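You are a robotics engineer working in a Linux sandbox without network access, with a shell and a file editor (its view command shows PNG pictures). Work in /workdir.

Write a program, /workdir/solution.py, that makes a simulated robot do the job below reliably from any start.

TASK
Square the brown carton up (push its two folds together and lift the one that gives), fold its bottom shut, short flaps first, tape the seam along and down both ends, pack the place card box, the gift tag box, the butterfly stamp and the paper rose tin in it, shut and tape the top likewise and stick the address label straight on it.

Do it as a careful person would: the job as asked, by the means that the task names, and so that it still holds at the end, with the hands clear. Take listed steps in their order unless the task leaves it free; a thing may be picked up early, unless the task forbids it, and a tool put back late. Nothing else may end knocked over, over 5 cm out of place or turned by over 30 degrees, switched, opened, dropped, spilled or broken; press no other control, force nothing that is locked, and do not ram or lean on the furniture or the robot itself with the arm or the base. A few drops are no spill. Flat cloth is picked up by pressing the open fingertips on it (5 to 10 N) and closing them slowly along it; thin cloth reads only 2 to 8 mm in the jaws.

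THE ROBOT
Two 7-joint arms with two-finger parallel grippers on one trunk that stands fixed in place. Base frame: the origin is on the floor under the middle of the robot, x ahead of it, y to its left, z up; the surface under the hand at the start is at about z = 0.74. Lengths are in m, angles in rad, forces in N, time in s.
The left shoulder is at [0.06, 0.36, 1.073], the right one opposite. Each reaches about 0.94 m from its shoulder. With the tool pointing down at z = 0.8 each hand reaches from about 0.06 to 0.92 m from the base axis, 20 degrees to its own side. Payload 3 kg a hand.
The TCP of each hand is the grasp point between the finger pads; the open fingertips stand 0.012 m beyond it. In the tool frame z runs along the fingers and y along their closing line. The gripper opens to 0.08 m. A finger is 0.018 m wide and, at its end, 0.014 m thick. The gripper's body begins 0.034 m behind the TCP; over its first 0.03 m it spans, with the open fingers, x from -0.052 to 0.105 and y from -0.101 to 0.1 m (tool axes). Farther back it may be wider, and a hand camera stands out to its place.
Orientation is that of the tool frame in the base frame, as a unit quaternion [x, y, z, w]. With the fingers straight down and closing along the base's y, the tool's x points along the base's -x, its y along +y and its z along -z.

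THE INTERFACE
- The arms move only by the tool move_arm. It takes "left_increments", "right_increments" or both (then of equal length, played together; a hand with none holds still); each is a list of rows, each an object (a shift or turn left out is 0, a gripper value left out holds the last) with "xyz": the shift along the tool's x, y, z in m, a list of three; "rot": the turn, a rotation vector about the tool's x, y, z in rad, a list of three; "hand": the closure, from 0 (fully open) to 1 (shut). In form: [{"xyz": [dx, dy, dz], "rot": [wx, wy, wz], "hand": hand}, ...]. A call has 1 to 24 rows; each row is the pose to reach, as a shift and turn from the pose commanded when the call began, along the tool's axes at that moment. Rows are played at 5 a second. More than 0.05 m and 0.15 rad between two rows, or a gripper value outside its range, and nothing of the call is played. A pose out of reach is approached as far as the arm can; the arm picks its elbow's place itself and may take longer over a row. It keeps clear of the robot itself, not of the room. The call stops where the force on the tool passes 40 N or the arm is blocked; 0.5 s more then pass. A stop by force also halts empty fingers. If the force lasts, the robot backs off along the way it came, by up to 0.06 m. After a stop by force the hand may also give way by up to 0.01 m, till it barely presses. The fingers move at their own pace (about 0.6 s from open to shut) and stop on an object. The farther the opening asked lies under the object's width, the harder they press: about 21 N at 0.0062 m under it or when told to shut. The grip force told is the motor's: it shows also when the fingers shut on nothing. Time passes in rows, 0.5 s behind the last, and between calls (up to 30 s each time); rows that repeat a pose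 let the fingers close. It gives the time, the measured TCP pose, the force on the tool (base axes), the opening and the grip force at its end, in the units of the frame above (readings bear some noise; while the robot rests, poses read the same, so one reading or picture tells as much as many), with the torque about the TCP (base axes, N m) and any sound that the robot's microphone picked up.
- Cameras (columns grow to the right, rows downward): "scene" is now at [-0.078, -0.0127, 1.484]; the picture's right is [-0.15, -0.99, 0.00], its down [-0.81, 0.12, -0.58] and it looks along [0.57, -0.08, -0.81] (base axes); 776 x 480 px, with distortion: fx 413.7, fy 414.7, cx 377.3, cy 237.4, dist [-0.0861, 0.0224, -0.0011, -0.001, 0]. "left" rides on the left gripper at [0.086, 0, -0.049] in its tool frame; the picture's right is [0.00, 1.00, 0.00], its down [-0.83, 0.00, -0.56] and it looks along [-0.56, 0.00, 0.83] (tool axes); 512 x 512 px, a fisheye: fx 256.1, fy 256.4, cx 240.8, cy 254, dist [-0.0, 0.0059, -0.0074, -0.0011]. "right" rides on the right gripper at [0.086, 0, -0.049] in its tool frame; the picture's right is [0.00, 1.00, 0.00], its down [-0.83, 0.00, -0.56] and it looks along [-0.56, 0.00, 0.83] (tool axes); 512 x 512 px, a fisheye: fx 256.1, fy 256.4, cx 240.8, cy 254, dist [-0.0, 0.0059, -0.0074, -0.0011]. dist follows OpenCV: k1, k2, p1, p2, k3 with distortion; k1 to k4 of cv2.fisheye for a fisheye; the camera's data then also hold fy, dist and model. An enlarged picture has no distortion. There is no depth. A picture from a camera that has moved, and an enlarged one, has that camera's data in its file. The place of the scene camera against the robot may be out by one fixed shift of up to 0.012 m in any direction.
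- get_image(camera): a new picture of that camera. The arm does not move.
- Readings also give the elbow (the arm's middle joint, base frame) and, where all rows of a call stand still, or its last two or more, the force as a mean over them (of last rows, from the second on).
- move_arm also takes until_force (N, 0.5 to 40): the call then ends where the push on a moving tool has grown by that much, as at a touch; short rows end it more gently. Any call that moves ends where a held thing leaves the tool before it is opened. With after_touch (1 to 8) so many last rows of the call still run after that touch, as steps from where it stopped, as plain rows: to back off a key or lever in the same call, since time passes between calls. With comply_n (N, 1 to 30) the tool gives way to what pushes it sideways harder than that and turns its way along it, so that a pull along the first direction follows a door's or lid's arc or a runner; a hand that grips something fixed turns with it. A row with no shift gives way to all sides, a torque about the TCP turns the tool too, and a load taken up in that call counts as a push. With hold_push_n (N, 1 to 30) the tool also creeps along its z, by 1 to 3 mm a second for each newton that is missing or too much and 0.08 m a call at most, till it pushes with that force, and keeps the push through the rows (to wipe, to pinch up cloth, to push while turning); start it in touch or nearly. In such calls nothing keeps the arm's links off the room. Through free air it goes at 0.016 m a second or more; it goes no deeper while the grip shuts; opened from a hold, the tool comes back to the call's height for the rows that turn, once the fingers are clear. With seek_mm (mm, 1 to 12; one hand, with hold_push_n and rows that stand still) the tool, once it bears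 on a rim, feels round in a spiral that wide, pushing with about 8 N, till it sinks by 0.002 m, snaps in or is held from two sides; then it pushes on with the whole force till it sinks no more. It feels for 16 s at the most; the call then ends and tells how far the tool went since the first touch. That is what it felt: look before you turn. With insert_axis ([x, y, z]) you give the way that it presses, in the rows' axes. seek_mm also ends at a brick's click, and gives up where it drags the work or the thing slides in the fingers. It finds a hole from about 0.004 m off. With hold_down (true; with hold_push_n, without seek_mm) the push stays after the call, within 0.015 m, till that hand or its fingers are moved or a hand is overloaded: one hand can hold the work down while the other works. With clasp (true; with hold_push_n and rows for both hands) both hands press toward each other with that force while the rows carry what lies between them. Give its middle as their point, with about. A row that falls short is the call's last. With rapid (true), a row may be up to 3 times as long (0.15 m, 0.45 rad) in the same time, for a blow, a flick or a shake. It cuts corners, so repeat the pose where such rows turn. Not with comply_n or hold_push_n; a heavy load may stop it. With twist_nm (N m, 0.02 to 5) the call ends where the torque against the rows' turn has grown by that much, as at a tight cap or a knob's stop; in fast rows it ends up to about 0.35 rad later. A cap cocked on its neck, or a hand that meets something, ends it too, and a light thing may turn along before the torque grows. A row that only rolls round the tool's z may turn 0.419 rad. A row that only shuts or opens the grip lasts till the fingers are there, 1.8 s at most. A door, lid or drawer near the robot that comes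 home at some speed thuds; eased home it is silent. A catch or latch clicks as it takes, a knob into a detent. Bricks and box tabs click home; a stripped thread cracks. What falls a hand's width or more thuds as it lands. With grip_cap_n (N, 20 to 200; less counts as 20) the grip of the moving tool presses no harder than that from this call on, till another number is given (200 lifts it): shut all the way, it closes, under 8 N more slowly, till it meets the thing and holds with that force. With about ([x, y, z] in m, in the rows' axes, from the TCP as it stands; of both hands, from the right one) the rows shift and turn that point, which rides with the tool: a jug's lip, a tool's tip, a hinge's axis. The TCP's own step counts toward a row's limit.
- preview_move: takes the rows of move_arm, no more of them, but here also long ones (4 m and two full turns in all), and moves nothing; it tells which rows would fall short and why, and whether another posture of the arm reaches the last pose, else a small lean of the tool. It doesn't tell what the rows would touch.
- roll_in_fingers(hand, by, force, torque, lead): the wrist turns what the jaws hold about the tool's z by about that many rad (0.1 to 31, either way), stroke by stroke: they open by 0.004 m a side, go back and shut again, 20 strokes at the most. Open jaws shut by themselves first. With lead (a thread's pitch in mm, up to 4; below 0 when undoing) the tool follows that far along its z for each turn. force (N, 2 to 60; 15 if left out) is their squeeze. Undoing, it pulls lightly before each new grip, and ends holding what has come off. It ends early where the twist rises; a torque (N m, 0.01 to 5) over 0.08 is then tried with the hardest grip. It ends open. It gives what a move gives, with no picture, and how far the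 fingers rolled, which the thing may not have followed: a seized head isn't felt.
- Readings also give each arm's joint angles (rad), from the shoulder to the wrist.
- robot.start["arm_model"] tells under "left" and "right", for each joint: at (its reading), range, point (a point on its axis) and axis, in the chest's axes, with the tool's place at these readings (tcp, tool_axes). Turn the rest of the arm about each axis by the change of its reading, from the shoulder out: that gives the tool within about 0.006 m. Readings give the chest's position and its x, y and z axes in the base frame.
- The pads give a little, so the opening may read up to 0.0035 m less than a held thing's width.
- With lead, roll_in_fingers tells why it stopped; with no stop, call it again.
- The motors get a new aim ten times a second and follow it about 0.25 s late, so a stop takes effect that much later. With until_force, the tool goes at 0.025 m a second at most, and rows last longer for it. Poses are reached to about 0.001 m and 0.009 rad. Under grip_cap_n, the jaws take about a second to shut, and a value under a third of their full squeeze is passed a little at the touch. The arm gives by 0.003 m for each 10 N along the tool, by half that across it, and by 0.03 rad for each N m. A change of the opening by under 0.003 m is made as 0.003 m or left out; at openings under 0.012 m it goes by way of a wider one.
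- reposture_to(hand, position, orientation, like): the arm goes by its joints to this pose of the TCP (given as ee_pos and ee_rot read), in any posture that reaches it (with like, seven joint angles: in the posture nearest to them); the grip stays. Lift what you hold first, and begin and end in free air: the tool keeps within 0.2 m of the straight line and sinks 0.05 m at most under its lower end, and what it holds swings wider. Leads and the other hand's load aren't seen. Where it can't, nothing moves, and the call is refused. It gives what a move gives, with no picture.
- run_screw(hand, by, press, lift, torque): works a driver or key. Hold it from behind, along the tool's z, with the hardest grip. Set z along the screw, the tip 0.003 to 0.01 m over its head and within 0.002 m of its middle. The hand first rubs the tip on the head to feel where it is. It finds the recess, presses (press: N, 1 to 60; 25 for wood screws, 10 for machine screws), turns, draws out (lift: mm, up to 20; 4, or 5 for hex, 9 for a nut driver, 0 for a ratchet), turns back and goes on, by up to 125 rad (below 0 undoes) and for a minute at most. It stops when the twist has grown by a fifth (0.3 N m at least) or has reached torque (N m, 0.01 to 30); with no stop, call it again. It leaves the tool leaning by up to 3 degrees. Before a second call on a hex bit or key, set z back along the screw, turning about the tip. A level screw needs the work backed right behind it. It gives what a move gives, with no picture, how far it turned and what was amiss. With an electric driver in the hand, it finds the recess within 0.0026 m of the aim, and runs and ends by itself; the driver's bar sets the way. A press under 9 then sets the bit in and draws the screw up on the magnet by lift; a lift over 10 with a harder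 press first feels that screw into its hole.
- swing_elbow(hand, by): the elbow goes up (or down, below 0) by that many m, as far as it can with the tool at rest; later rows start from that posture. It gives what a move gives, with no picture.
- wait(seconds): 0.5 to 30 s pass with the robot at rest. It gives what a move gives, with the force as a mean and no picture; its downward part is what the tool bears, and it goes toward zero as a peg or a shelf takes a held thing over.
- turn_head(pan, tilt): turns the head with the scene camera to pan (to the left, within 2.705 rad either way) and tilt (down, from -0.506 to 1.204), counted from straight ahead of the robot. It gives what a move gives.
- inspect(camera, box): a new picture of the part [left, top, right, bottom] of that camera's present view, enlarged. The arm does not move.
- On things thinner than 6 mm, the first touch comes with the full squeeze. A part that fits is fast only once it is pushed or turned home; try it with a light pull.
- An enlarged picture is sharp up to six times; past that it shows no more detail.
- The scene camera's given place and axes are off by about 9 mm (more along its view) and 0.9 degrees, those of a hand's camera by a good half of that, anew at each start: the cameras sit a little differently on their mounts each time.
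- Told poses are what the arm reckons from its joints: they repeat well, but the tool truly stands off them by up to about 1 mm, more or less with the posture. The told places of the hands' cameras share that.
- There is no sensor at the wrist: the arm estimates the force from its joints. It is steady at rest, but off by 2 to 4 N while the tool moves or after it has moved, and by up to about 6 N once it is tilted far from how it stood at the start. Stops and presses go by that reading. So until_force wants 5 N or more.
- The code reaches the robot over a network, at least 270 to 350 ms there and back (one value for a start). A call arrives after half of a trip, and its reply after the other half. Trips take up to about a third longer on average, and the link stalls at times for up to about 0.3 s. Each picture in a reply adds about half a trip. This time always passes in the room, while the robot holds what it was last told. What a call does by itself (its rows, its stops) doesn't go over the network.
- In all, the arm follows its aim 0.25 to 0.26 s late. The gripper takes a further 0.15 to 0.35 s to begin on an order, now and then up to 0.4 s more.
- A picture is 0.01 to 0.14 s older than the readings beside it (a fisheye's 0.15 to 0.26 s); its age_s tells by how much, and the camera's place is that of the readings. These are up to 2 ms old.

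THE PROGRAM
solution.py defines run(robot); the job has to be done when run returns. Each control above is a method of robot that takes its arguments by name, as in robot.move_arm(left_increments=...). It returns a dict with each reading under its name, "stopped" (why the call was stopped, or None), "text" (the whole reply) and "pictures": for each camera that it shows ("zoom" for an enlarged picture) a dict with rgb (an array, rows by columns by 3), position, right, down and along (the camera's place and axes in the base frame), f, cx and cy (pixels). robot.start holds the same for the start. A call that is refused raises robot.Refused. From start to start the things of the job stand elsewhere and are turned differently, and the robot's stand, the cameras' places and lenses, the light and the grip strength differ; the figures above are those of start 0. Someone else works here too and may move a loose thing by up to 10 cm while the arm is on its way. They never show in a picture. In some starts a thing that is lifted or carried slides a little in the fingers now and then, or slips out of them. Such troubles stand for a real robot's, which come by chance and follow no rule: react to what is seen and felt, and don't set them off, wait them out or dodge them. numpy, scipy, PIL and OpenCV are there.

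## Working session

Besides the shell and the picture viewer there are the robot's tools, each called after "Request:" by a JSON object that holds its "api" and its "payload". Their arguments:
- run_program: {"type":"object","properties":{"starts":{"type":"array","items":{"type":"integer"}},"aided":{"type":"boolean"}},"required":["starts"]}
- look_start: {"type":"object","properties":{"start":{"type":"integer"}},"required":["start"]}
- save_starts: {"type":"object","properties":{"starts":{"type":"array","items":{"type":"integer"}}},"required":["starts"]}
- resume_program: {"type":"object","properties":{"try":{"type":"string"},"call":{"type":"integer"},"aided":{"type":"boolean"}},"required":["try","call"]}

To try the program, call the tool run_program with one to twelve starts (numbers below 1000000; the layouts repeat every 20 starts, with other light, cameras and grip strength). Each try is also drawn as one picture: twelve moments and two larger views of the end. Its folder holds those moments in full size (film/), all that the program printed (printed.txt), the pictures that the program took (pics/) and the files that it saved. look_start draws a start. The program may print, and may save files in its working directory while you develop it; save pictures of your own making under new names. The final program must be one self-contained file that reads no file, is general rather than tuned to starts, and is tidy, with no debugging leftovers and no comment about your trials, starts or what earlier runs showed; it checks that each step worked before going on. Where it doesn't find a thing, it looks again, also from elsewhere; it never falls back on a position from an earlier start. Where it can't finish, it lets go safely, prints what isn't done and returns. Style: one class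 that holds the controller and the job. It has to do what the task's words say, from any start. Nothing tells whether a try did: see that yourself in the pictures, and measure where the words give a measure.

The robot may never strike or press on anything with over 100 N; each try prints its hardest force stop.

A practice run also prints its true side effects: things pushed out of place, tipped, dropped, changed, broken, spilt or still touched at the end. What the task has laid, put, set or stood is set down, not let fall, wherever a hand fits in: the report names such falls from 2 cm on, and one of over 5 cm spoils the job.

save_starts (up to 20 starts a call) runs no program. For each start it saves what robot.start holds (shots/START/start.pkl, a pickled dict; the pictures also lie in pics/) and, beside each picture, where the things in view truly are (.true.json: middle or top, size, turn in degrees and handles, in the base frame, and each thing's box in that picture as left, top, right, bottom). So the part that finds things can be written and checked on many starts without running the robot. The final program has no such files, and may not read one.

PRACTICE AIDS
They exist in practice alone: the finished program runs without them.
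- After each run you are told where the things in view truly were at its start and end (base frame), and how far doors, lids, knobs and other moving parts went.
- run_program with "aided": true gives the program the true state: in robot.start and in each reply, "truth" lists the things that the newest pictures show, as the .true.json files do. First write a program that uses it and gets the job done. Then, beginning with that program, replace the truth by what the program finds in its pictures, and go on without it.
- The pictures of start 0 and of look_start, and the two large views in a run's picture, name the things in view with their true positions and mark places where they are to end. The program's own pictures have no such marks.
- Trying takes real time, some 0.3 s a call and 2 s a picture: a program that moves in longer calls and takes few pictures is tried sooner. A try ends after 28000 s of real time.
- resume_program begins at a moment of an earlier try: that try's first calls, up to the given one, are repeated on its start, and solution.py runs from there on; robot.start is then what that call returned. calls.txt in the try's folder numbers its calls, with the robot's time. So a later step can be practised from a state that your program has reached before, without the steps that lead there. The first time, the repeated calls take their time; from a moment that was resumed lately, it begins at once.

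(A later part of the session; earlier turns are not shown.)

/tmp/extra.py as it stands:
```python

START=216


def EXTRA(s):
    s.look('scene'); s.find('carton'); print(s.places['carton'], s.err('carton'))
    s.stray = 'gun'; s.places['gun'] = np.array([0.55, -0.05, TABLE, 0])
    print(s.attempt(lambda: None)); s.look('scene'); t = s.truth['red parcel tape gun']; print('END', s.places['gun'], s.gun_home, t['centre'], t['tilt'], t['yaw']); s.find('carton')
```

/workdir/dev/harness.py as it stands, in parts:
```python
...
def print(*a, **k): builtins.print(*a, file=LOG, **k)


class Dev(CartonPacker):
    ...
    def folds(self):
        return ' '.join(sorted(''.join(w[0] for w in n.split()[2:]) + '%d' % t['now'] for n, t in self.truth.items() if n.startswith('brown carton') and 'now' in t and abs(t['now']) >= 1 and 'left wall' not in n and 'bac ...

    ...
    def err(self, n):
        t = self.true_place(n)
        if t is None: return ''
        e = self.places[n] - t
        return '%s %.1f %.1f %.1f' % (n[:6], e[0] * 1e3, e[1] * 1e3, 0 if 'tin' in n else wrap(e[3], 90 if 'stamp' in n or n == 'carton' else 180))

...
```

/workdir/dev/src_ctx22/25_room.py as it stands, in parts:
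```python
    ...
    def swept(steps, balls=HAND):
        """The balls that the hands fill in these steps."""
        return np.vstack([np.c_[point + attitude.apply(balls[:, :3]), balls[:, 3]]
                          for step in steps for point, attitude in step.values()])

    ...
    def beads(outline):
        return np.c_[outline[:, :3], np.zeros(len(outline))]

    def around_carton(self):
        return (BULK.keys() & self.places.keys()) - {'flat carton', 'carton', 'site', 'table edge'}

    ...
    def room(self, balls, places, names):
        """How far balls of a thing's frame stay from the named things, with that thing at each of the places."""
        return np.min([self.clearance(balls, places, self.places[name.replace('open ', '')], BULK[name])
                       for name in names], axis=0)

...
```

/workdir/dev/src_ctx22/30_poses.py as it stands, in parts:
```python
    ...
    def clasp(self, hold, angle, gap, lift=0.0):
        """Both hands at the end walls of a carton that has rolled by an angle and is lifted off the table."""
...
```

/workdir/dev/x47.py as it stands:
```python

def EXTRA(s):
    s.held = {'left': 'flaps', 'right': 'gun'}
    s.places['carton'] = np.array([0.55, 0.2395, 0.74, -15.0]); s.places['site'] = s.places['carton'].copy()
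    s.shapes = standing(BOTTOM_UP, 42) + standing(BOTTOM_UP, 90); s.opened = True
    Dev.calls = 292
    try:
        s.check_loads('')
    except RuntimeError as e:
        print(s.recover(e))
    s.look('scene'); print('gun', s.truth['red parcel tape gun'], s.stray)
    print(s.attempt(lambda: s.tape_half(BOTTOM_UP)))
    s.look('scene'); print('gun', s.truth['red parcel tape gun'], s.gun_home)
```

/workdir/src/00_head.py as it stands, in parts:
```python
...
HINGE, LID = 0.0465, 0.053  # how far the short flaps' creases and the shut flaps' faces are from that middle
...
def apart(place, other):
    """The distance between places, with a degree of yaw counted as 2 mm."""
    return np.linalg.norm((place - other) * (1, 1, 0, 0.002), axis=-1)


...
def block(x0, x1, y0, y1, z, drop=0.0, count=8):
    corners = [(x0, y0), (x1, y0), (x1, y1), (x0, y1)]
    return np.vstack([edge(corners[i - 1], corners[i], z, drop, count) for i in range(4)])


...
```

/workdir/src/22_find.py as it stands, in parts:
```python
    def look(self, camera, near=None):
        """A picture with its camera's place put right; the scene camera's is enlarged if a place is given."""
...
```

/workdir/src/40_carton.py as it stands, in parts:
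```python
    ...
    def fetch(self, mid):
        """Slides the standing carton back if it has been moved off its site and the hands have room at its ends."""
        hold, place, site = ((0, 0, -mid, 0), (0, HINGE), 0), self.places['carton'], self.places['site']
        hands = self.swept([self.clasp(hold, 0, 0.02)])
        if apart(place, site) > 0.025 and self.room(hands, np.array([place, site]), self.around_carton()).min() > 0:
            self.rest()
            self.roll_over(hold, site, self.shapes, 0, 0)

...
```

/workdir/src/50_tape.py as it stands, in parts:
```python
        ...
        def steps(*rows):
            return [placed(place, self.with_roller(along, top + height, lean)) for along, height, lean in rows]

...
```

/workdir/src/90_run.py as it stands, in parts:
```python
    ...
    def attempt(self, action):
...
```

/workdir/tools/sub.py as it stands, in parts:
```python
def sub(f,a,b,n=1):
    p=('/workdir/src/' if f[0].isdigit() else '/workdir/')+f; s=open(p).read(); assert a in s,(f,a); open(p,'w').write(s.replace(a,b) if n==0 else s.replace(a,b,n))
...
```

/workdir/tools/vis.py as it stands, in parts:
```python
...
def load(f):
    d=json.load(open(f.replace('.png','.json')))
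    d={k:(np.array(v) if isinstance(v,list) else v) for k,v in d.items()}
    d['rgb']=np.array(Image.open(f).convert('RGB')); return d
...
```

```bash
cd /workdir; cat runs/142_start312/log.txt | cut -c1-250
```

```text
TROUBLE at call 292 t 686 ['check_loads:383']
TROUBLE left [0.556 0.273 0.933] [-0.2  7.4 13. ] [-1.38  1.24  1.54  2.25 -0.94  1.13 -1.12]
TROUBLE right [ 0.468 -0.069  0.98 ] [ -4.5 -17.3   6.6] [-0.98  1.36  1.37  2.13  0.08  1.16 -3.25]
Trouble: the gun has slipped askew in the fingers.
  #294 ground_gun:1444 r[-2.1  1.5 -5.2] 0.032  
  #295 STOP stopped in row 5 (right hand): the force on the tool changed by as much as was asked; the commanded pose now lies on the ['let_go', 'ground_gun', 'shift', 'move']
  #295 ground_gun:1445 r[-1.2 -1.5 -4.9] 0.030  
  #296 ground_gun:1446 r[-1.4 -0.3 -0.7] 0.022  
  #297 ground_gun:1448 r[-0.4  0.8  1.4] 0.080  
  #298 ground_gun:1449 r[ 0.1 -0.1 -0.6] 0.080  
True
gun {'name': 'red parcel tape gun', 'centre': [0.493, 0.048, 0.889], 'size': [0.307, 0.125, 0.058], 'yaw': 75.0, 'tilt': 90, 'foot_top_z': [0.735, 1.042], 'handles': [[0.474, -0.027, 0.944]]} gun
  #307 STRAIN sight right 9.00 -> 2.33 (best 2.28) [-0.9  1.1  1.8  1.9 -1.   1.6 -3.6]
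  #314 INHAND gun [-23. -18. 140.  -9.  -1.  48.] tilt 69 gap 0.0220 right_gun
  #315 INHAND gun [-40. -18. 137. -15.  -0.  47.] tilt 65 gap 0.0220 right_gun
  #316 STOP stopped in row 13 (right hand): the held thing left the tool; the commanded pose is now the measured one ['find_stray', 'right_gun', 'retrieve_gun', 'move']
TROUBLE at call 316 t 751 ['find_stray:719', 'right_gun:1471', 'retrieve_gun:1496', 'move:365', 'check_loads:386']
TROUBLE left [0.6  0.4  1.08] [-0.3  0.5  0. ] [-1.58  0.56  1.7   2.04 -0.59  1.24  0.35]
TROUBLE right [ 0.495 -0.121  1.129] [ 2.  -0.8  1.5] [-1.06  0.91  1.96  2.07 -0.83  1.54 -2.62]
Trouble: the gun slipped out of the right hand.
  #332 INHAND gun [-20. -17. 140.  -9.   1.  46.] tilt 67 gap 0.0220 right_gun
  #333 INHAND gun [-31. -17. 138. -13.   1.  46.] tilt 61 gap 0.0220 right_gun
  #335 INHAND gun [-47. -17. 135. -19.   0.  45.] tilt 68 gap 0.0220 put_gun_down
  #336 INHAND gun [ 26. -17. 139.   5.   0.  49.] tilt 38 gap 0.0220 retrieve_gun
  #337 INHAND gun [145. -17.   2.  52.   0.   4.] tilt 2 gap 0.0220 retrieve_gun
  #341 repose right ['right_gun', 'retrieve_gun'] [-1.6  0.6  1.7  2.  -0.6  1.3  0.4] it found no way there; nothing moved
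  #347 taped False carton 0.5 -0.2 -0.1
  #374 INHAND gun [ 22. -17.  28. -56.  -1. -26.] tilt 0 gap 0.0220 take_gun
  #376 STRAIN stroke right 7.00 -> 1.63 (best 1.63) [-0.5  1.   1.3  1.3  0.2  1.7 -2.6]
TROUBLE at call 377 t 896 ['<lambda>:2021', 'tape_half:1578', 'stroke:1546', 'roll:1539', 'move:373']
TROUBLE left [0.56  0.324 0.933] [-0.5 -0.1 14.7] [-1.48  1.26  1.55  2.25 -0.94  1.15 -1.14]
TROUBLE right [0.547 0.171 1.133] [ 1.7 -1.8 -5.3] [ 0.26  1.2   1.15  0.57  0.05  1.85 -2.27]
Trouble: the right hand fell short of its pose.
  #380 STRAIN carry right 9.00 -> 2.73 (best 0.18) [-0.1  1.2  1.6  1.  -0.2  1.8 -2.1]
  #392 taped False carton -0.3 -0.9 0.0
  #408 INHAND gun [ 22. -17.  25. -56.  -0. -27.] tilt 0 gap 0.0220 take_gun
  #410 STRAIN stroke right 6.84 -> 4.59 (best 4.49) [-0.5  1.1  1.4  1.3  0.1  1.7 -2.5]
TROUBLE at call 411 t 980 ['<lambda>:2021', 'tape_half:1578', 'stroke:1546', 'roll:1539', 'move:373']
TROUBLE left [0.56  0.324 0.933] [-0.7 -1.  14.8] [-1.48  1.27  1.55  2.25 -0.95  1.16 -1.13]
TROUBLE right [0.549 0.166 1.133] [ 1.3 -1.  -6. ] [ 0.32  1.25  1.19  0.43 -0.01  1.93 -2.26]
Trouble: the right hand fell short of its pose.
  #414 STRAIN carry right 9.00 -> 2.18 (best 0.21) [-0.1  1.3  1.7  0.9 -0.3  1.8 -2.1]
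False
gun {'name': 'red parcel tape gun', 'centre': [0.466, -0.112, 0.769], 'size': [0.307, 0.125, 0.058], 'yaw': 10.0, 'tilt': 0, 'foot_top_z': [0.74, 0.798], 'handles': [[0.377, -0.146, 0.769]]} [ 0.388 -0.164  0.74   9.997]
PEAK MB 137 cpu 20
```

View /workdir/runs/142_start312/film.png

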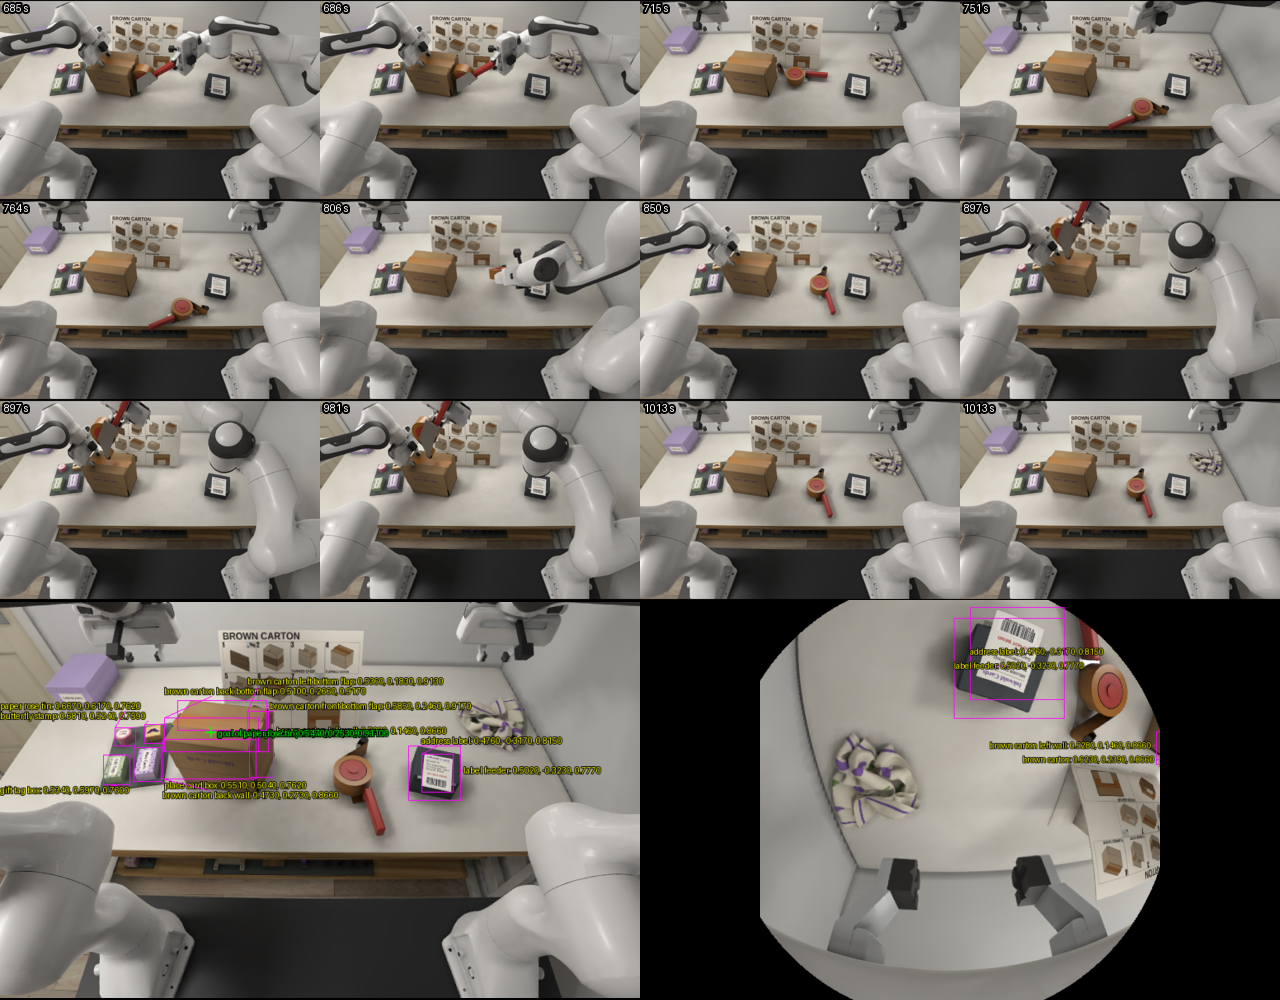

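```bash
cd /workdir; grep -n "def cramp" -A14 src/25_room.py; grep -n "def roomiest" -A8 src/25_room.py; grep -n "def apart" -A5 src/00_head.py; grep -n "def with_roller" -A14 src/30_poses.py; python3 - <<'E'
import pickle,glob,numpy as np
seen={}
for f in sorted(glob.glob('/workdir/runs/1[0-3]*/state_*.pkl')):
    k=f.split('state_')[1][:-4]
    if k not in('3','6'): continue
    try: d=pickle.load(open(f,'rb'))[0]
    except Exception: continue
    st=int(f.split('start')[1].split('/')[0])%20
    if 'site' in d['places']: seen[(st,k)]=d['places']['site'][:2].round(3).tolist()
for l in range(20): print(l,seen.get((l,'3')),seen.get((l,'6')))
E
```

```text
60:    def cramp(steps, places, least):
61-        """By how much a wrist comes nearer to its shoulder than least, if the hands take the steps at each place."""
62-        origins, spins = places[:, 0] + 1j * places[:, 1], np.exp(1j * np.radians(places[:, 3]))
63-        spans = [np.abs(origins + spins * complex(*(point + attitude.apply(WRIST))[:2])
64-                        - complex(SHOULDER[0], SIDE[hand] * SHOULDER[1]))
65-                 for step in steps for hand, (point, attitude) in step.items()]
66-        return np.maximum(least - np.min(spans, axis=0), 0)
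67-
68-    @staticmethod
69-    def roomiest(places, room, strain):
70-        """The place with the most room for the least strain. The last few millimetres of room count most."""
71-        return places[np.argmax(np.minimum(room, 0.02) + 4 * np.minimum(room - 0.008, 0) - strain)]
72-
73-    @staticmethod
74-    def grid(place, x, y, yaw):
69:    def roomiest(places, room, strain):
70-        """The place with the most room for the least strain. The last few millimetres of room count most."""
71-        return places[np.argmax(np.minimum(room, 0.02) + 4 * np.minimum(room - 0.008, 0) - strain)]
72-
73-    @staticmethod
74-    def grid(place, x, y, yaw):
75-        """All places that lie off a place by one of the offsets each in x, y and yaw."""
76-        return place + np.stack(np.meshgrid(x, y, 0, yaw), -1).reshape(-1, 4)
77-
81:def apart(place, other):
82-    """The distance between places, with a degree of yaw counted as 2 mm."""
83-    return np.linalg.norm((place - other) * (1, 1, 0, 0.002), axis=-1)
84-
85-
86-def spot(place, points):
135:    def with_roller(self, along, height, lean):
136-        """The right hand with the gun's roller over the seam, at a distance right of the middle."""
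137-        gun = turn(X, lean) * Rotation.from_matrix(np.c_[-Z, Y, X])
138-        point, attitude = self.at_gun(*GUN_HELD)['right']
139-        return {'right': ((0, -along, height) + gun.apply(point - ROLLER), gun * attitude)}
140-
0 [0.465, 0.025] [0.42, 0.03]
1 [0.56, 0.075] [0.495, 0.14]
2 [0.52, 0.075] [0.555, 0.075]
3 [0.57, 0.05] [0.57, 0.05]
4 [0.52, 0.06] [0.52, 0.1]
5 [0.44, 0.05] [0.5, 0.16]
6 [0.57, 0.06] [0.57, 0.04]
7 [0.51, 0.135] [0.51, 0.135]
8 [0.515, 0.1] [0.525, 0.085]
9 [0.475, 0.075] [0.52, 0.095]
10 [0.46, 0.235] [0.435, 0.23]
11 [0.57, 0.05] [0.575, 0.06]
12 [0.54, 0.2] [0.525, 0.185]
13 [0.475, 0.075] [0.49, 0.11]
14 [0.435, 0.06] [0.51, 0.065]
15 [0.505, 0.045] [0.485, 0.06]
16 [0.57, 0.145] [0.515, 0.225]
17 [0.485, 0.06] [0.5, 0.06]
18 [0.485, 0.0] [0.44, 0.01]
19 [0.42, 0.07] [0.42, 0.14]
```

```bash
cd /workdir; python3 - <<'E'
exec(open('/workdir/tools/sub.py').read())
sub('40_carton.py','''        hands = self.swept([self.clasp(hold, 0, 0.02)])
        if apart(place, site) > 0.025 and self.room(hands, np.array([place, site]), self.around_carton()).min() > 0:
''','''        room = self.room(self.swept([self.clasp(hold, 0, 0.02)]), np.array([place, site]), self.around_carton())
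        if apart(place, site) > (0.01 if self.jams else 0.025) and room.min() > 0:
''')
sub('dev/x47.py',"s.places['site'] = s.places['carton'].copy()","s.places['site'] = np.array([0.54, 0.2, 0.74, -15.0])")
E
python3 tools/build.py 1 1 -r 140_start312 -s 1 -x dev/x47.py -v ground_gun,roll_over
```

```text
resume 140_start312 call 20
```

Request:
{"api": "resume_program", "payload": {"try": "135_start312", "call": 292, "aided": true}}

```text
start 312: the program ran to its end; ended at 928 s after 112 calls; force stops 0; side effects: none; picture: runs/143_start312/film.png
truly, at the start (base frame, m): brown carton middle [0.487, 0.25, 0.742], turned -83.0 degrees; place card box middle [0.551, 0.504, 0.762], turned 99.0 degrees; brown carton inside top [0.443, 0.245, 0.818], turned -83.0 degrees; gift tag box middle [0.534, 0.597, 0.76], turned 99.0 degrees; butterfly stamp middle [0.681, 0.524, 0.759], turned 104.0 degrees; paper rose tin middle [0.667, 0.617, 0.762], turned 99.0 degrees; address label middle [0.476, -0.317, 0.815], turned -105.0 degrees; brown carton back bottom flap middle [0.416, 0.091, 0.751], turned to 0.0 degrees (shut 90.0, open 0.0); order board middle [0.605, 0.56, 0.743], turned 99.0 degrees; brown carton back wall middle [0.505, 0.101, 0.751], turned to 178.0 degrees (shut 90.0, open 0.0); red parcel tape gun middle [0.477, -0.132, 0.769], turned 10.0 degrees; brown carton left wall middle [0.483, 0.285, 0.748], turned to 2.0 degrees (shut 90.0, open 0.0); brown carton left bottom flap middle [0.399, 0.275, 0.748], turned to 0.0 degrees (shut 90.0, open 0.0); brown carton back top flap middle [0.593, 0.111, 0.751], turned to 0.0 degrees (shut 90.0, open 0.0); brown carton left top flap middle [0.568, 0.295, 0.748], turned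 to 0.0 degrees (shut 90.0, open 0.0); brown carton front bottom flap middle [0.399, 0.24, 0.742], turned to 0.0 degrees (shut 90.0, open 0.0)
truly, at the end (base frame, m): brown carton middle [0.616, 0.178, 0.866], turned 76.0 degrees; place card box middle [0.551, 0.504, 0.762], turned 99.0 degrees; brown carton inside top [0.542, 0.197, 0.911], turned 76.0 degrees; gift tag box middle [0.534, 0.597, 0.76], turned 99.0 degrees; butterfly stamp middle [0.681, 0.524, 0.759], turned 104.0 degrees; paper rose tin middle [0.667, 0.617, 0.762], turned 99.0 degrees; address label middle [0.476, -0.317, 0.815], turned -105.0 degrees; brown carton right bottom flap middle [0.559, 0.272, 0.912], turned to 92.0 degrees (shut 90.0, open 0.0); brown carton right wall middle [0.57, 0.309, 0.866], turned to 87.4 degrees (shut 90.0, open 0.0); brown carton back bottom flap middle [0.506, 0.213, 0.917], turned to 90.3 degrees (shut 90.0, open 0.0); brown carton front bottom flap middle [0.579, 0.188, 0.917], turned to 90.3 degrees (shut 90.0, open 0.0); brown carton back wall middle [0.469, 0.222, 0.866], turned to 92.6 degrees (shut 90.0, open 0.0); brown carton right top flap middle [0.57, 0.309, 0.782], turned to 0.0 degrees (shut 90.0, open 0.0); label feeder middle [0.502, -0.323, 0.777], turned -105.0 degrees; brown carton left bottom flap middle [0.526, 0.129, 0.913], turned to 90.0 degrees (shut 90.0, open 0.0); order board middle [0.605, 0.56, 0.743], turned 99.0 degrees
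truly, parts that move: brown carton back bottom flap turns from 90 (shut) to 0 (open) degrees: 0 at the start, 0 to 90.3 on the way, 90.3 at the end; brown carton back wall turns from 90 (shut) to 0 (open) degrees: 178 at the start, 92.5 to 178 on the way, 92.6 at the end; brown carton left wall turns from 90 (shut) to 0 (open) degrees: 2 at the start, 2 to 87.5 on the way, 87.4 at the end; brown carton left bottom flap turns from 90 (shut) to 0 (open) degrees: 0 at the start, 0 to 90.2 on the way, 90 at the end; brown carton back top flap turns from 90 (shut) to 0 (open) degrees: 0 at the start, -0.1 to 0.5 on the way, 0.3 at the end; brown carton left top flap turns from 90 (shut) to 0 (open) degrees: 0 at the start, 0 to 1.1 on the way, 1 at the end; brown carton front bottom flap turns from 90 (shut) to 0 (open) degrees: 0 at the start, 0 to 90.3 on the way, 90.3 at the end; brown carton right bottom flap turns from 90 (shut) to 0 (open) degrees: 92.2 at the start, 92 to 92.2 on the way, 92 at the end
```

```bash
cd /workdir; cat runs/143_start312/log.txt | cut -c1-220 | tail -n +5
```

```text
  #294 ground_gun:1444 r[-2.3  1.5 -5. ] 0.032  
  #295 STOP stopped in row 5 (right hand): the force on the tool changed by as much as was asked; the commanded pose now lies on the ['let_go', 'ground_gun', 'shift', 'move']
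  #295 ground_gun:1445 r[-1.5 -2.3 -4.7] 0.030  
  #296 ground_gun:1446 r[-1.  -0.3 -0.3] 0.022  
  #297 ground_gun:1448 r[0.1 1.3 1. ] 0.080  
  #298 ground_gun:1449 r[-1.1  0.6 -1.1] 0.080  
True
gun {'name': 'red parcel tape gun', 'centre': [0.493, 0.048, 0.889], 'size': [0.307, 0.125, 0.058], 'yaw': 75.0, 'tilt': 90, 'foot_top_z': [0.735, 1.042], 'handles': [[0.474, -0.027, 0.944]]} gun
  #319 taped False carton 0.0 -0.6 0.4
  #328 roll_over:1195 l[-3.4 -1.8  2.9] 0.040 r[-0.1  1.7  1.7] 0.040  
  #329 roll_over:1197 l[-3.9  7.2  2.2] 0.040 r[-3.1 -4.8  2.2] 0.040  
  #330 roll_over:1200 l[-3.8  7.2  2.1] 0.040 r[-3.  -4.8  2.6] 0.040  
  #331 roll_over:1201 l[-3.2  8.2  3.3] 0.040 r[-0.2 -3.8  2.3] 0.041  
  #332 roll_over:1202 l[-3.1  7.9  3.1] 0.040 r[-0.3 -4.2  2.6] 0.041  
  #333 roll_over:1204 l[-4.6 -2.7  2.9] 0.040 r[-1.8  2.6  1.1] 0.040  
  #334 roll_over:1204 l[-4.2 -0.9  1.7] 0.040 r[-0.8  1.5 -0.2] 0.040  
  #335 roll_over:1204 l[-3.9 -1.2  1.5] 0.040 r[-1.6  2.6 -0.6] 0.040  
  #364 INHAND gun [ 22. -18.  26. -56.  -0. -26.] tilt 0 gap 0.0220 take_gun
  #385 STRAIN carry right 9.00 -> 12.00 (best 0.29) [-1.1  1.4  1.7  2.1 -0.1  1.4 -2.6]
  #389 STOP stopped in row 21 (right hand): the force on the tool changed by as much as was asked; the commanded pose now lies on th ['tape_half', 'put_gun_down', 'play', 'move']
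  #399 taped True carton -0.3 -0.6 -0.1
True
gun {'name': 'red parcel tape gun', 'centre': [0.469, -0.105, 0.769], 'size': [0.307, 0.125, 0.058], 'yaw': 10.0, 'tilt': 0, 'foot_top_z': [0.74, 0.798], 'handles': [[0.38, -0.139, 0.769]]} [ 0.388 -0.164  0.74   9.997]
PEAK MB 134 cpu 11
```

View /workdir/runs/143_start312/film.png

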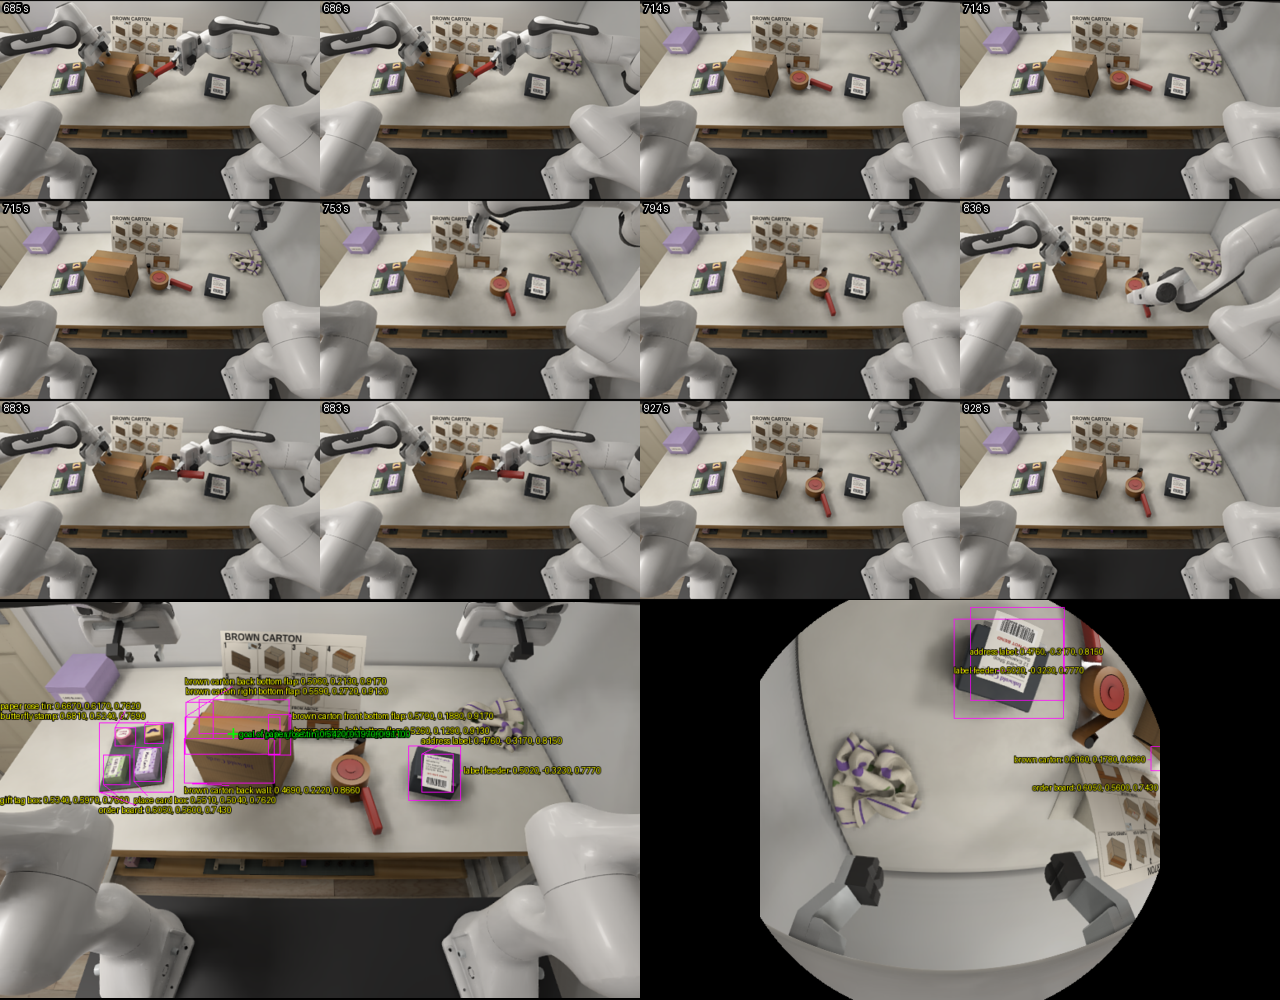

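```bash
cd /workdir; cat > dev/x48.py <<'E'

def EXTRA(s):
    fetch = s.fetch; count = [0]; rng = np.random.default_rng(int(abs(s.places['gun'][0]) * 1e6))
    def displaced(mid):
        count[0] += 1; fr = traceback.extract_stack()[-2].name
        if (fr, mid) not in done:
            done.add((fr, mid)); site = s.places['site']
            for _ in range(30):
                off = site + (rng.uniform(-0.04, 0.03), rng.uniform(-0.05, 0.05), 0, rng.uniform(-20, 20))
                hold = ((0, 0, -mid, 0), (0, HINGE), 0); things = s.around_carton()
                if apart(off, site) > 0.035 and s.room(s.swept([s.clasp(hold, 0, 0.02)]), off[None], things)[0] > 0.005 and s.room(s.beads(block(-0.08, 0.08, -0.118, 0.118, 0)), off[None], [*things, 'table edge'])[0] > 0.005: break
            else: off = site
            s.places['site'] = off
            try: fetch(mid)
            finally: s.places['site'] = site
            s.look('scene'); print('#%d OFF' % Dev.calls, fr, np.round((s.places['carton'] - site)[[0, 1, 3]] * (1e3, 1e3, 1)), s.err('carton'), s.folds())
        n = Dev.calls; fetch(mid)
        if Dev.calls > n or apart(s.places['carton'], s.places['site']) > 0.012:
            s.look('scene'); print('#%d FETCHED' % Dev.calls, fr, np.round((s.places['carton'] - s.places['site'])[[0, 1, 3]] * (1e3, 1e3, 1)), s.err('carton'), s.folds())
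    done = set(); s.fetch = displaced
    for k, (what, *actions) in list(enumerate(s.steps()))[1:]:
        if not all(s.attempt(a) for a in actions): raise RuntimeError('gave up: ' + what)
        print('== %d %s: call %d t %.0f' % (k + 1, what, Dev.calls, s.state['time_s']))
E
python3 tools/build.py 0 1 -x dev/x48.py
```

```text
(no output)
```

Request:
{"api": "run_program", "payload": {"starts": [330,323,335,339], "aided": true}}

```text
start 330: the program ran to its end; ended at 546 s after 240 calls; force stops 0; side effects: none; picture: runs/144_start330/film.png
truly, at the start (base frame, m): brown carton middle [0.439, 0.207, 0.742], turned -79.0 degrees; place card box middle [0.639, 0.53, 0.762], turned -140.0 degrees; brown carton inside top [0.395, 0.198, 0.818], turned -79.0 degrees; gift tag box middle [0.569, 0.467, 0.76], turned -140.0 degrees; butterfly stamp middle [0.554, 0.631, 0.759], turned -135.0 degrees; paper rose tin middle [0.482, 0.57, 0.762], turned -140.0 degrees; address label middle [0.406, -0.306, 0.815], turned -82.0 degrees; brown carton back wall middle [0.468, 0.06, 0.751], turned to 178.0 degrees (shut 90.0, open 0.0); brown carton back top flap middle [0.555, 0.077, 0.751], turned to -0.0 degrees (shut 90.0, open 0.0); brown carton back bottom flap middle [0.381, 0.042, 0.751], turned to 0.0 degrees (shut 90.0, open 0.0); carton leaflet middle [0.705, 0.156, 0.873], turned -89.0 degrees; brown carton front top flap middle [0.526, 0.224, 0.742], turned to 0.0 degrees (shut 90.0, open 0.0); red parcel tape gun middle [0.414, -0.124, 0.769], turned -12.0 degrees; brown carton left wall middle [0.432, 0.241, 0.748], turned to 2.0 degrees (shut 90.0, open 0.0); brown carton front bottom flap middle [0.352, 0.189, 0.742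], turned to 0.0 degrees (shut 90.0, open 0.0); brown carton left top flap middle [0.515, 0.258, 0.748], turned to 0.0 degrees (shut 90.0, open 0.0)
truly, at the end (base frame, m): brown carton middle [0.381, 0.257, 0.866], turned -105.0 degrees; place card box middle [0.639, 0.53, 0.762], turned -140.0 degrees; brown carton inside top [0.455, 0.237, 0.911], turned -105.0 degrees; gift tag box middle [0.569, 0.467, 0.76], turned -140.0 degrees; butterfly stamp middle [0.554, 0.631, 0.759], turned -135.0 degrees; paper rose tin middle [0.482, 0.57, 0.762], turned -140.0 degrees; address label middle [0.406, -0.306, 0.815], turned -82.0 degrees; brown carton left bottom flap middle [0.472, 0.306, 0.914], turned to 89.2 degrees (shut 90.0, open 0.0); brown carton back bottom flap middle [0.499, 0.22, 0.94], turned to 53.3 degrees (shut 90.0, open 0.0); brown carton left wall middle [0.483, 0.343, 0.866], turned to 87.7 degrees (shut 90.0, open 0.0); brown carton front bottom flap middle [0.411, 0.249, 0.94], turned to 53.3 degrees (shut 90.0, open 0.0); brown carton back wall middle [0.528, 0.212, 0.866], turned to 92.3 degrees (shut 90.0, open 0.0); brown carton left top flap middle [0.483, 0.343, 0.782], turned to 0.0 degrees (shut 90.0, open 0.0); brown carton right bottom flap middle [0.437, 0.163, 0.914], turned to 88.9 degrees (shut 90.0, open 0.0); label feeder middle [0.432, -0.302, 0.777], turned -82.0 degrees; brown carton back top flap middle [0.528, 0.212, 0.778], turned to 0.3 degrees (shut 90.0, open 0.0)
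truly, parts that move: brown carton back wall turns from 90 (shut) to 0 (open) degrees: 178 at the start, 45.5 to 178 on the way, 92.3 at the end; brown carton back top flap turns from 90 (shut) to 0 (open) degrees: -0 at the start, -0.7 to 1.4 on the way, 0.3 at the end; brown carton back bottom flap turns from 90 (shut) to 0 (open) degrees: 0 at the start, 0 to 90.3 on the way, 53.3 at the end; brown carton front top flap turns from 90 (shut) to 0 (open) degrees: 0 at the start, -0.3 to 1.5 on the way, 1 at the end; brown carton left wall turns from 90 (shut) to 0 (open) degrees: 2 at the start, 2 to 134.5 on the way, 87.7 at the end; brown carton front bottom flap turns from 90 (shut) to 0 (open) degrees: 0 at the start, 0 to 90.3 on the way, 53.3 at the end; brown carton left top flap turns from 90 (shut) to 0 (open) degrees: 0 at the start, 0 to 0 on the way, 0 at the end; brown carton right bottom flap turns from 90 (shut) to 0 (open) degrees: -0 at the start, -0 to 166.8 on the way, 88.9 at the end

start 323: the program ran to its end; ended at 1641 s after 758 calls; force stops 0; side effects: none; picture: runs/144_start323/film.png
truly, at the start (base frame, m): brown carton middle [0.606, 0.066, 0.742], turned -86.0 degrees; place card box middle [0.649, 0.363, 0.762], turned 68.0 degrees; brown carton inside top [0.562, 0.063, 0.818], turned -86.0 degrees; gift tag box middle [0.681, 0.451, 0.76], turned 68.0 degrees; butterfly stamp middle [0.771, 0.313, 0.759], turned 73.0 degrees; paper rose tin middle [0.806, 0.401, 0.762], turned 68.0 degrees; address label middle [0.58, -0.53, 0.815], turned -54.0 degrees; brown carton back bottom flap middle [0.528, -0.089, 0.751], turned to 0.0 degrees (shut 90.0, open 0.0); brown carton right bottom flap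 middle [0.534, -0.124, 0.744], turned to -0.0 degrees (shut 90.0, open 0.0); brown carton back wall middle [0.616, -0.083, 0.751], turned to 178.0 degrees (shut 90.0, open 0.0); brown carton front bottom flap middle [0.518, 0.06, 0.742], turned to 0.0 degrees (shut 90.0, open 0.0); brown carton left bottom flap middle [0.519, 0.095, 0.748], turned to 0.0 degrees (shut 90.0, open 0.0); brown carton left wall middle [0.604, 0.101, 0.748], turned to 2.0 degrees (shut 90.0, open 0.0); brown carton back top flap middle [0.705, -0.078, 0.751], turned to 0.0 degrees (shut 90.0, open 0.0); brown carton front top flap middle [0.695, 0.072, 0.742], turned to 0.0 degrees (shut 90.0, open 0.0); brown carton left top flap middle [0.689, 0.107, 0.748], turned to 0.0 degrees (shut 90.0, open 0.0)
truly, at the end (base frame, m): brown carton middle [0.638, 0.03, 0.792], turned -105.0 degrees; paper rose tin middle [0.548, 0.054, 0.819], turned -37.0 degrees; address label middle [0.599, 0.048, 0.845], turned -15.0 degrees; label feeder middle [0.601, -0.515, 0.777], turned -55.0 degrees; red parcel tape gun middle [0.656, -0.308, 0.769], turned 0.0 degrees; order board middle [0.724, 0.383, 0.743], turned 68.0 degrees; brown carton left top flap middle [0.584, 0.121, 0.839], turned to 90.5 degrees (shut 90.0, open 0.0); brown carton left wall middle [0.593, 0.157, 0.792], turned to 89.2 degrees (shut 90.0, open 0.0); brown carton back top flap middle [0.527, 0.059, 0.843], turned to 90.1 degrees (shut 90.0, open 0.0); brown carton front top flap middle [0.602, 0.04, 0.843], turned to 90.3 degrees (shut 90.0, open 0.0)
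truly, parts that move: brown carton back bottom flap turns from 90 (shut) to 0 (open) degrees: 0 at the start, 0 to 90.3 on the way, 90 at the end; brown carton right bottom flap turns from 90 (shut) to 0 (open) degrees: -0 at the start, -0 to 167.4 on the way, 89.7 at the end; brown carton back wall turns from 90 (shut) to 0 (open) degrees: 178 at the start, 45.5 to 178 on the way, 90.8 at the end; brown carton front bottom flap turns from 90 (shut) to 0 (open) degrees: 0 at the start, 0 to 90.3 on the way, 90 at the end; brown carton left bottom flap turns from 90 (shut) to 0 (open) degrees: 0 at the start, 0 to 169.7 on the way, 89.7 at the end; brown carton left wall turns from 90 (shut) to 0 (open) degrees: 2 at the start, 2 to 134.5 on the way, 89.2 at the end; brown carton back top flap turns from 90 (shut) to 0 (open) degrees: 0 at the start, -88.3 to 90.3 on the way, 90.1 at the end; brown carton front top flap turns from 90 (shut) to 0 (open) degrees: 0 at the start, -87.3 to 90.3 on the way, 90.3 at the end

start 335: the program ran to its end; ended at 1695 s after 769 calls; force stops 0; side effects: none; picture: runs/144_start335/film.png
truly, at the start (base frame, m): brown carton middle [0.49, 0.012, 0.742], turned -77.0 degrees; place card box middle [0.546, 0.298, 0.762], turned 94.0 degrees; brown carton inside top [0.447, 0.001, 0.818], turned -77.0 degrees; gift tag box middle [0.537, 0.391, 0.76], turned 94.0 degrees; butterfly stamp middle [0.677, 0.306, 0.759], turned 99.0 degrees; paper rose tin middle [0.672, 0.4, 0.762], turned 94.0 degrees; address label middle [0.538, -0.516, 0.815], turned -81.0 degrees; brown carton back wall middle [0.525, -0.134, 0.751], turned to 178.0 degrees (shut 90.0, open 0.0); brown carton back top flap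 middle [0.611, -0.114, 0.751], turned to -0.0 degrees (shut 90.0, open 0.0); carton leaflet middle [0.76, -0.045, 0.873], turned -87.0 degrees; brown carton back bottom flap middle [0.438, -0.155, 0.751], turned to 0.0 degrees (shut 90.0, open 0.0); brown carton front top flap middle [0.577, 0.032, 0.742], turned to 0.0 degrees (shut 90.0, open 0.0); brown carton left wall middle [0.482, 0.046, 0.748], turned to 2.0 degrees (shut 90.0, open 0.0); brown carton left top flap middle [0.565, 0.065, 0.748], turned to 0.0 degrees (shut 90.0, open 0.0); brown carton front bottom flap middle [0.404, -0.009, 0.742], turned to 0.0 degrees (shut 90.0, open 0.0); brown carton left bottom flap middle [0.4, 0.026, 0.748], turned to 0.0 degrees (shut 90.0, open 0.0)
truly, at the end (base frame, m): brown carton middle [0.56, 0.04, 0.792], turned -106.0 degrees; paper rose tin middle [0.471, 0.065, 0.819], turned -87.0 degrees; address label middle [0.522, 0.05, 0.845], turned -16.0 degrees; red parcel tape gun middle [0.564, -0.325, 0.769], turned -1.0 degrees; label feeder middle [0.563, -0.513, 0.777], turned -81.0 degrees; order board middle [0.605, 0.348, 0.743], turned 94.0 degrees; brown carton left top flap middle [0.506, 0.131, 0.839], turned to 90.0 degrees (shut 90.0, open 0.0); brown carton left wall middle [0.516, 0.168, 0.792], turned to 89.4 degrees (shut 90.0, open 0.0); brown carton front top flap middle [0.523, 0.05, 0.843], turned to 90.3 degrees (shut 90.0, open 0.0); brown carton back top flap middle [0.449, 0.07, 0.843], turned to 90.1 degrees (shut 90.0, open 0.0)
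truly, parts that move: brown carton back wall turns from 90 (shut) to 0 (open) degrees: 178 at the start, 45.4 to 178 on the way, 90.6 at the end; brown carton back top flap turns from 90 (shut) to 0 (open) degrees: -0 at the start, -86.1 to 90.3 on the way, 90.1 at the end; brown carton back bottom flap turns from 90 (shut) to 0 (open) degrees: 0 at the start, 0 to 90.3 on the way, 90 at the end; brown carton front top flap turns from 90 (shut) to 0 (open) degrees: 0 at the start, -87.1 to 90.3 on the way, 90.3 at the end; brown carton left wall turns from 90 (shut) to 0 (open) degrees: 2 at the start, 2 to 134.6 on the way, 89.4 at the end; brown carton left top flap turns from 90 (shut) to 0 (open) degrees: 0 at the start, 0 to 168.4 on the way, 90 at the end; brown carton front bottom flap turns from 90 (shut) to 0 (open) degrees: 0 at the start, 0 to 90.3 on the way, 90 at the end; brown carton left bottom flap turns from 90 (shut) to 0 (open) degrees: 0 at the start, 0 to 169.1 on the way, 89.7 at the end

start 339: the program ran to its end; ended at 1707 s after 800 calls; force stops 0; side effects: none; picture: runs/144_start339/film.png
truly, at the start (base frame, m): brown carton middle [0.356, 0.149, 0.742], turned -85.0 degrees; place card box middle [0.442, 0.388, 0.762], turned 100.0 degrees; brown carton inside top [0.312, 0.146, 0.818], turned -85.0 degrees; gift tag box middle [0.423, 0.48, 0.76], turned 100.0 degrees; butterfly stamp middle [0.572, 0.41, 0.759], turned 105.0 degrees; paper rose tin middle [0.556, 0.502, 0.762], turned 100.0 degrees; address label middle [0.468, -0.418, 0.815], turned -94.0 degrees; brown carton back wall middle [0.369, 0.0, 0.751], turned to 178.0 degrees (shut 90.0, open 0.0); brown carton back top flap middle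 [0.457, 0.008, 0.751], turned to 0.0 degrees (shut 90.0, open 0.0); order board middle [0.495, 0.444, 0.743], turned 100.0 degrees; brown carton back bottom flap middle [0.28, -0.008, 0.751], turned to 0.0 degrees (shut 90.0, open 0.0); brown carton front top flap middle [0.445, 0.157, 0.742], turned to 0.0 degrees (shut 90.0, open 0.0); brown carton left top flap middle [0.438, 0.192, 0.748], turned to 0.0 degrees (shut 90.0, open 0.0); brown carton left wall middle [0.353, 0.184, 0.748], turned to 2.0 degrees (shut 90.0, open 0.0); brown carton front bottom flap middle [0.268, 0.142, 0.742], turned to 0.0 degrees (shut 90.0, open 0.0); brown carton left bottom flap middle [0.268, 0.177, 0.748], turned to 0.0 degrees (shut 90.0, open 0.0)
truly, at the end (base frame, m): brown carton middle [0.493, 0.12, 0.792], turned -106.0 degrees; paper rose tin middle [0.404, 0.143, 0.82], turned -81.0 degrees; address label middle [0.457, 0.136, 0.845], turned -16.0 degrees; label feeder middle [0.494, -0.42, 0.777], turned -94.0 degrees; brown carton left top flap middle [0.441, 0.211, 0.839], turned to 90.0 degrees (shut 90.0, open 0.0); order board middle [0.495, 0.444, 0.743], turned 100.0 degrees; brown carton left wall middle [0.451, 0.248, 0.792], turned to 89.0 degrees (shut 90.0, open 0.0); brown carton front top flap middle [0.457, 0.131, 0.843], turned to 90.3 degrees (shut 90.0, open 0.0); red parcel tape gun middle [0.404, -0.23, 0.769], turned 2.0 degrees; brown carton back top flap middle [0.382, 0.151, 0.843], turned to 90.1 degrees (shut 90.0, open 0.0); carton leaflet middle [0.722, 0.074, 0.873], turned -83.0 degrees; tea towel middle [0.695, -0.686, 0.756], its own corners [[0.67, -0.613, 0.741], [0.567, -0.709, 0.741], [0.812, -0.739, 0.744], [0.743, -0.571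, 0.742]], 28% lying open
truly, parts that move: brown carton back wall turns from 90 (shut) to 0 (open) degrees: 178 at the start, 45.8 to 178 on the way, 91 at the end; brown carton back top flap turns from 90 (shut) to 0 (open) degrees: 0 at the start, -86.7 to 90.3 on the way, 90.1 at the end; brown carton back bottom flap turns from 90 (shut) to 0 (open) degrees: 0 at the start, 0 to 90.4 on the way, 89.9 at the end; brown carton front top flap turns from 90 (shut) to 0 (open) degrees: 0 at the start, -86.6 to 90.3 on the way, 90.3 at the end; brown carton left top flap turns from 90 (shut) to 0 (open) degrees: 0 at the start, 0 to 168.6 on the way, 90 at the end; brown carton left wall turns from 90 (shut) to 0 (open) degrees: 2 at the start, 2 to 134.2 on the way, 89 at the end; brown carton front bottom flap turns from 90 (shut) to 0 (open) degrees: 0 at the start, 0 to 90.4 on the way, 90 at the end; brown carton left bottom flap turns from 90 (shut) to 0 (open) degrees: 0 at the start, 0 to 172 on the way, 89.7 at the end
```

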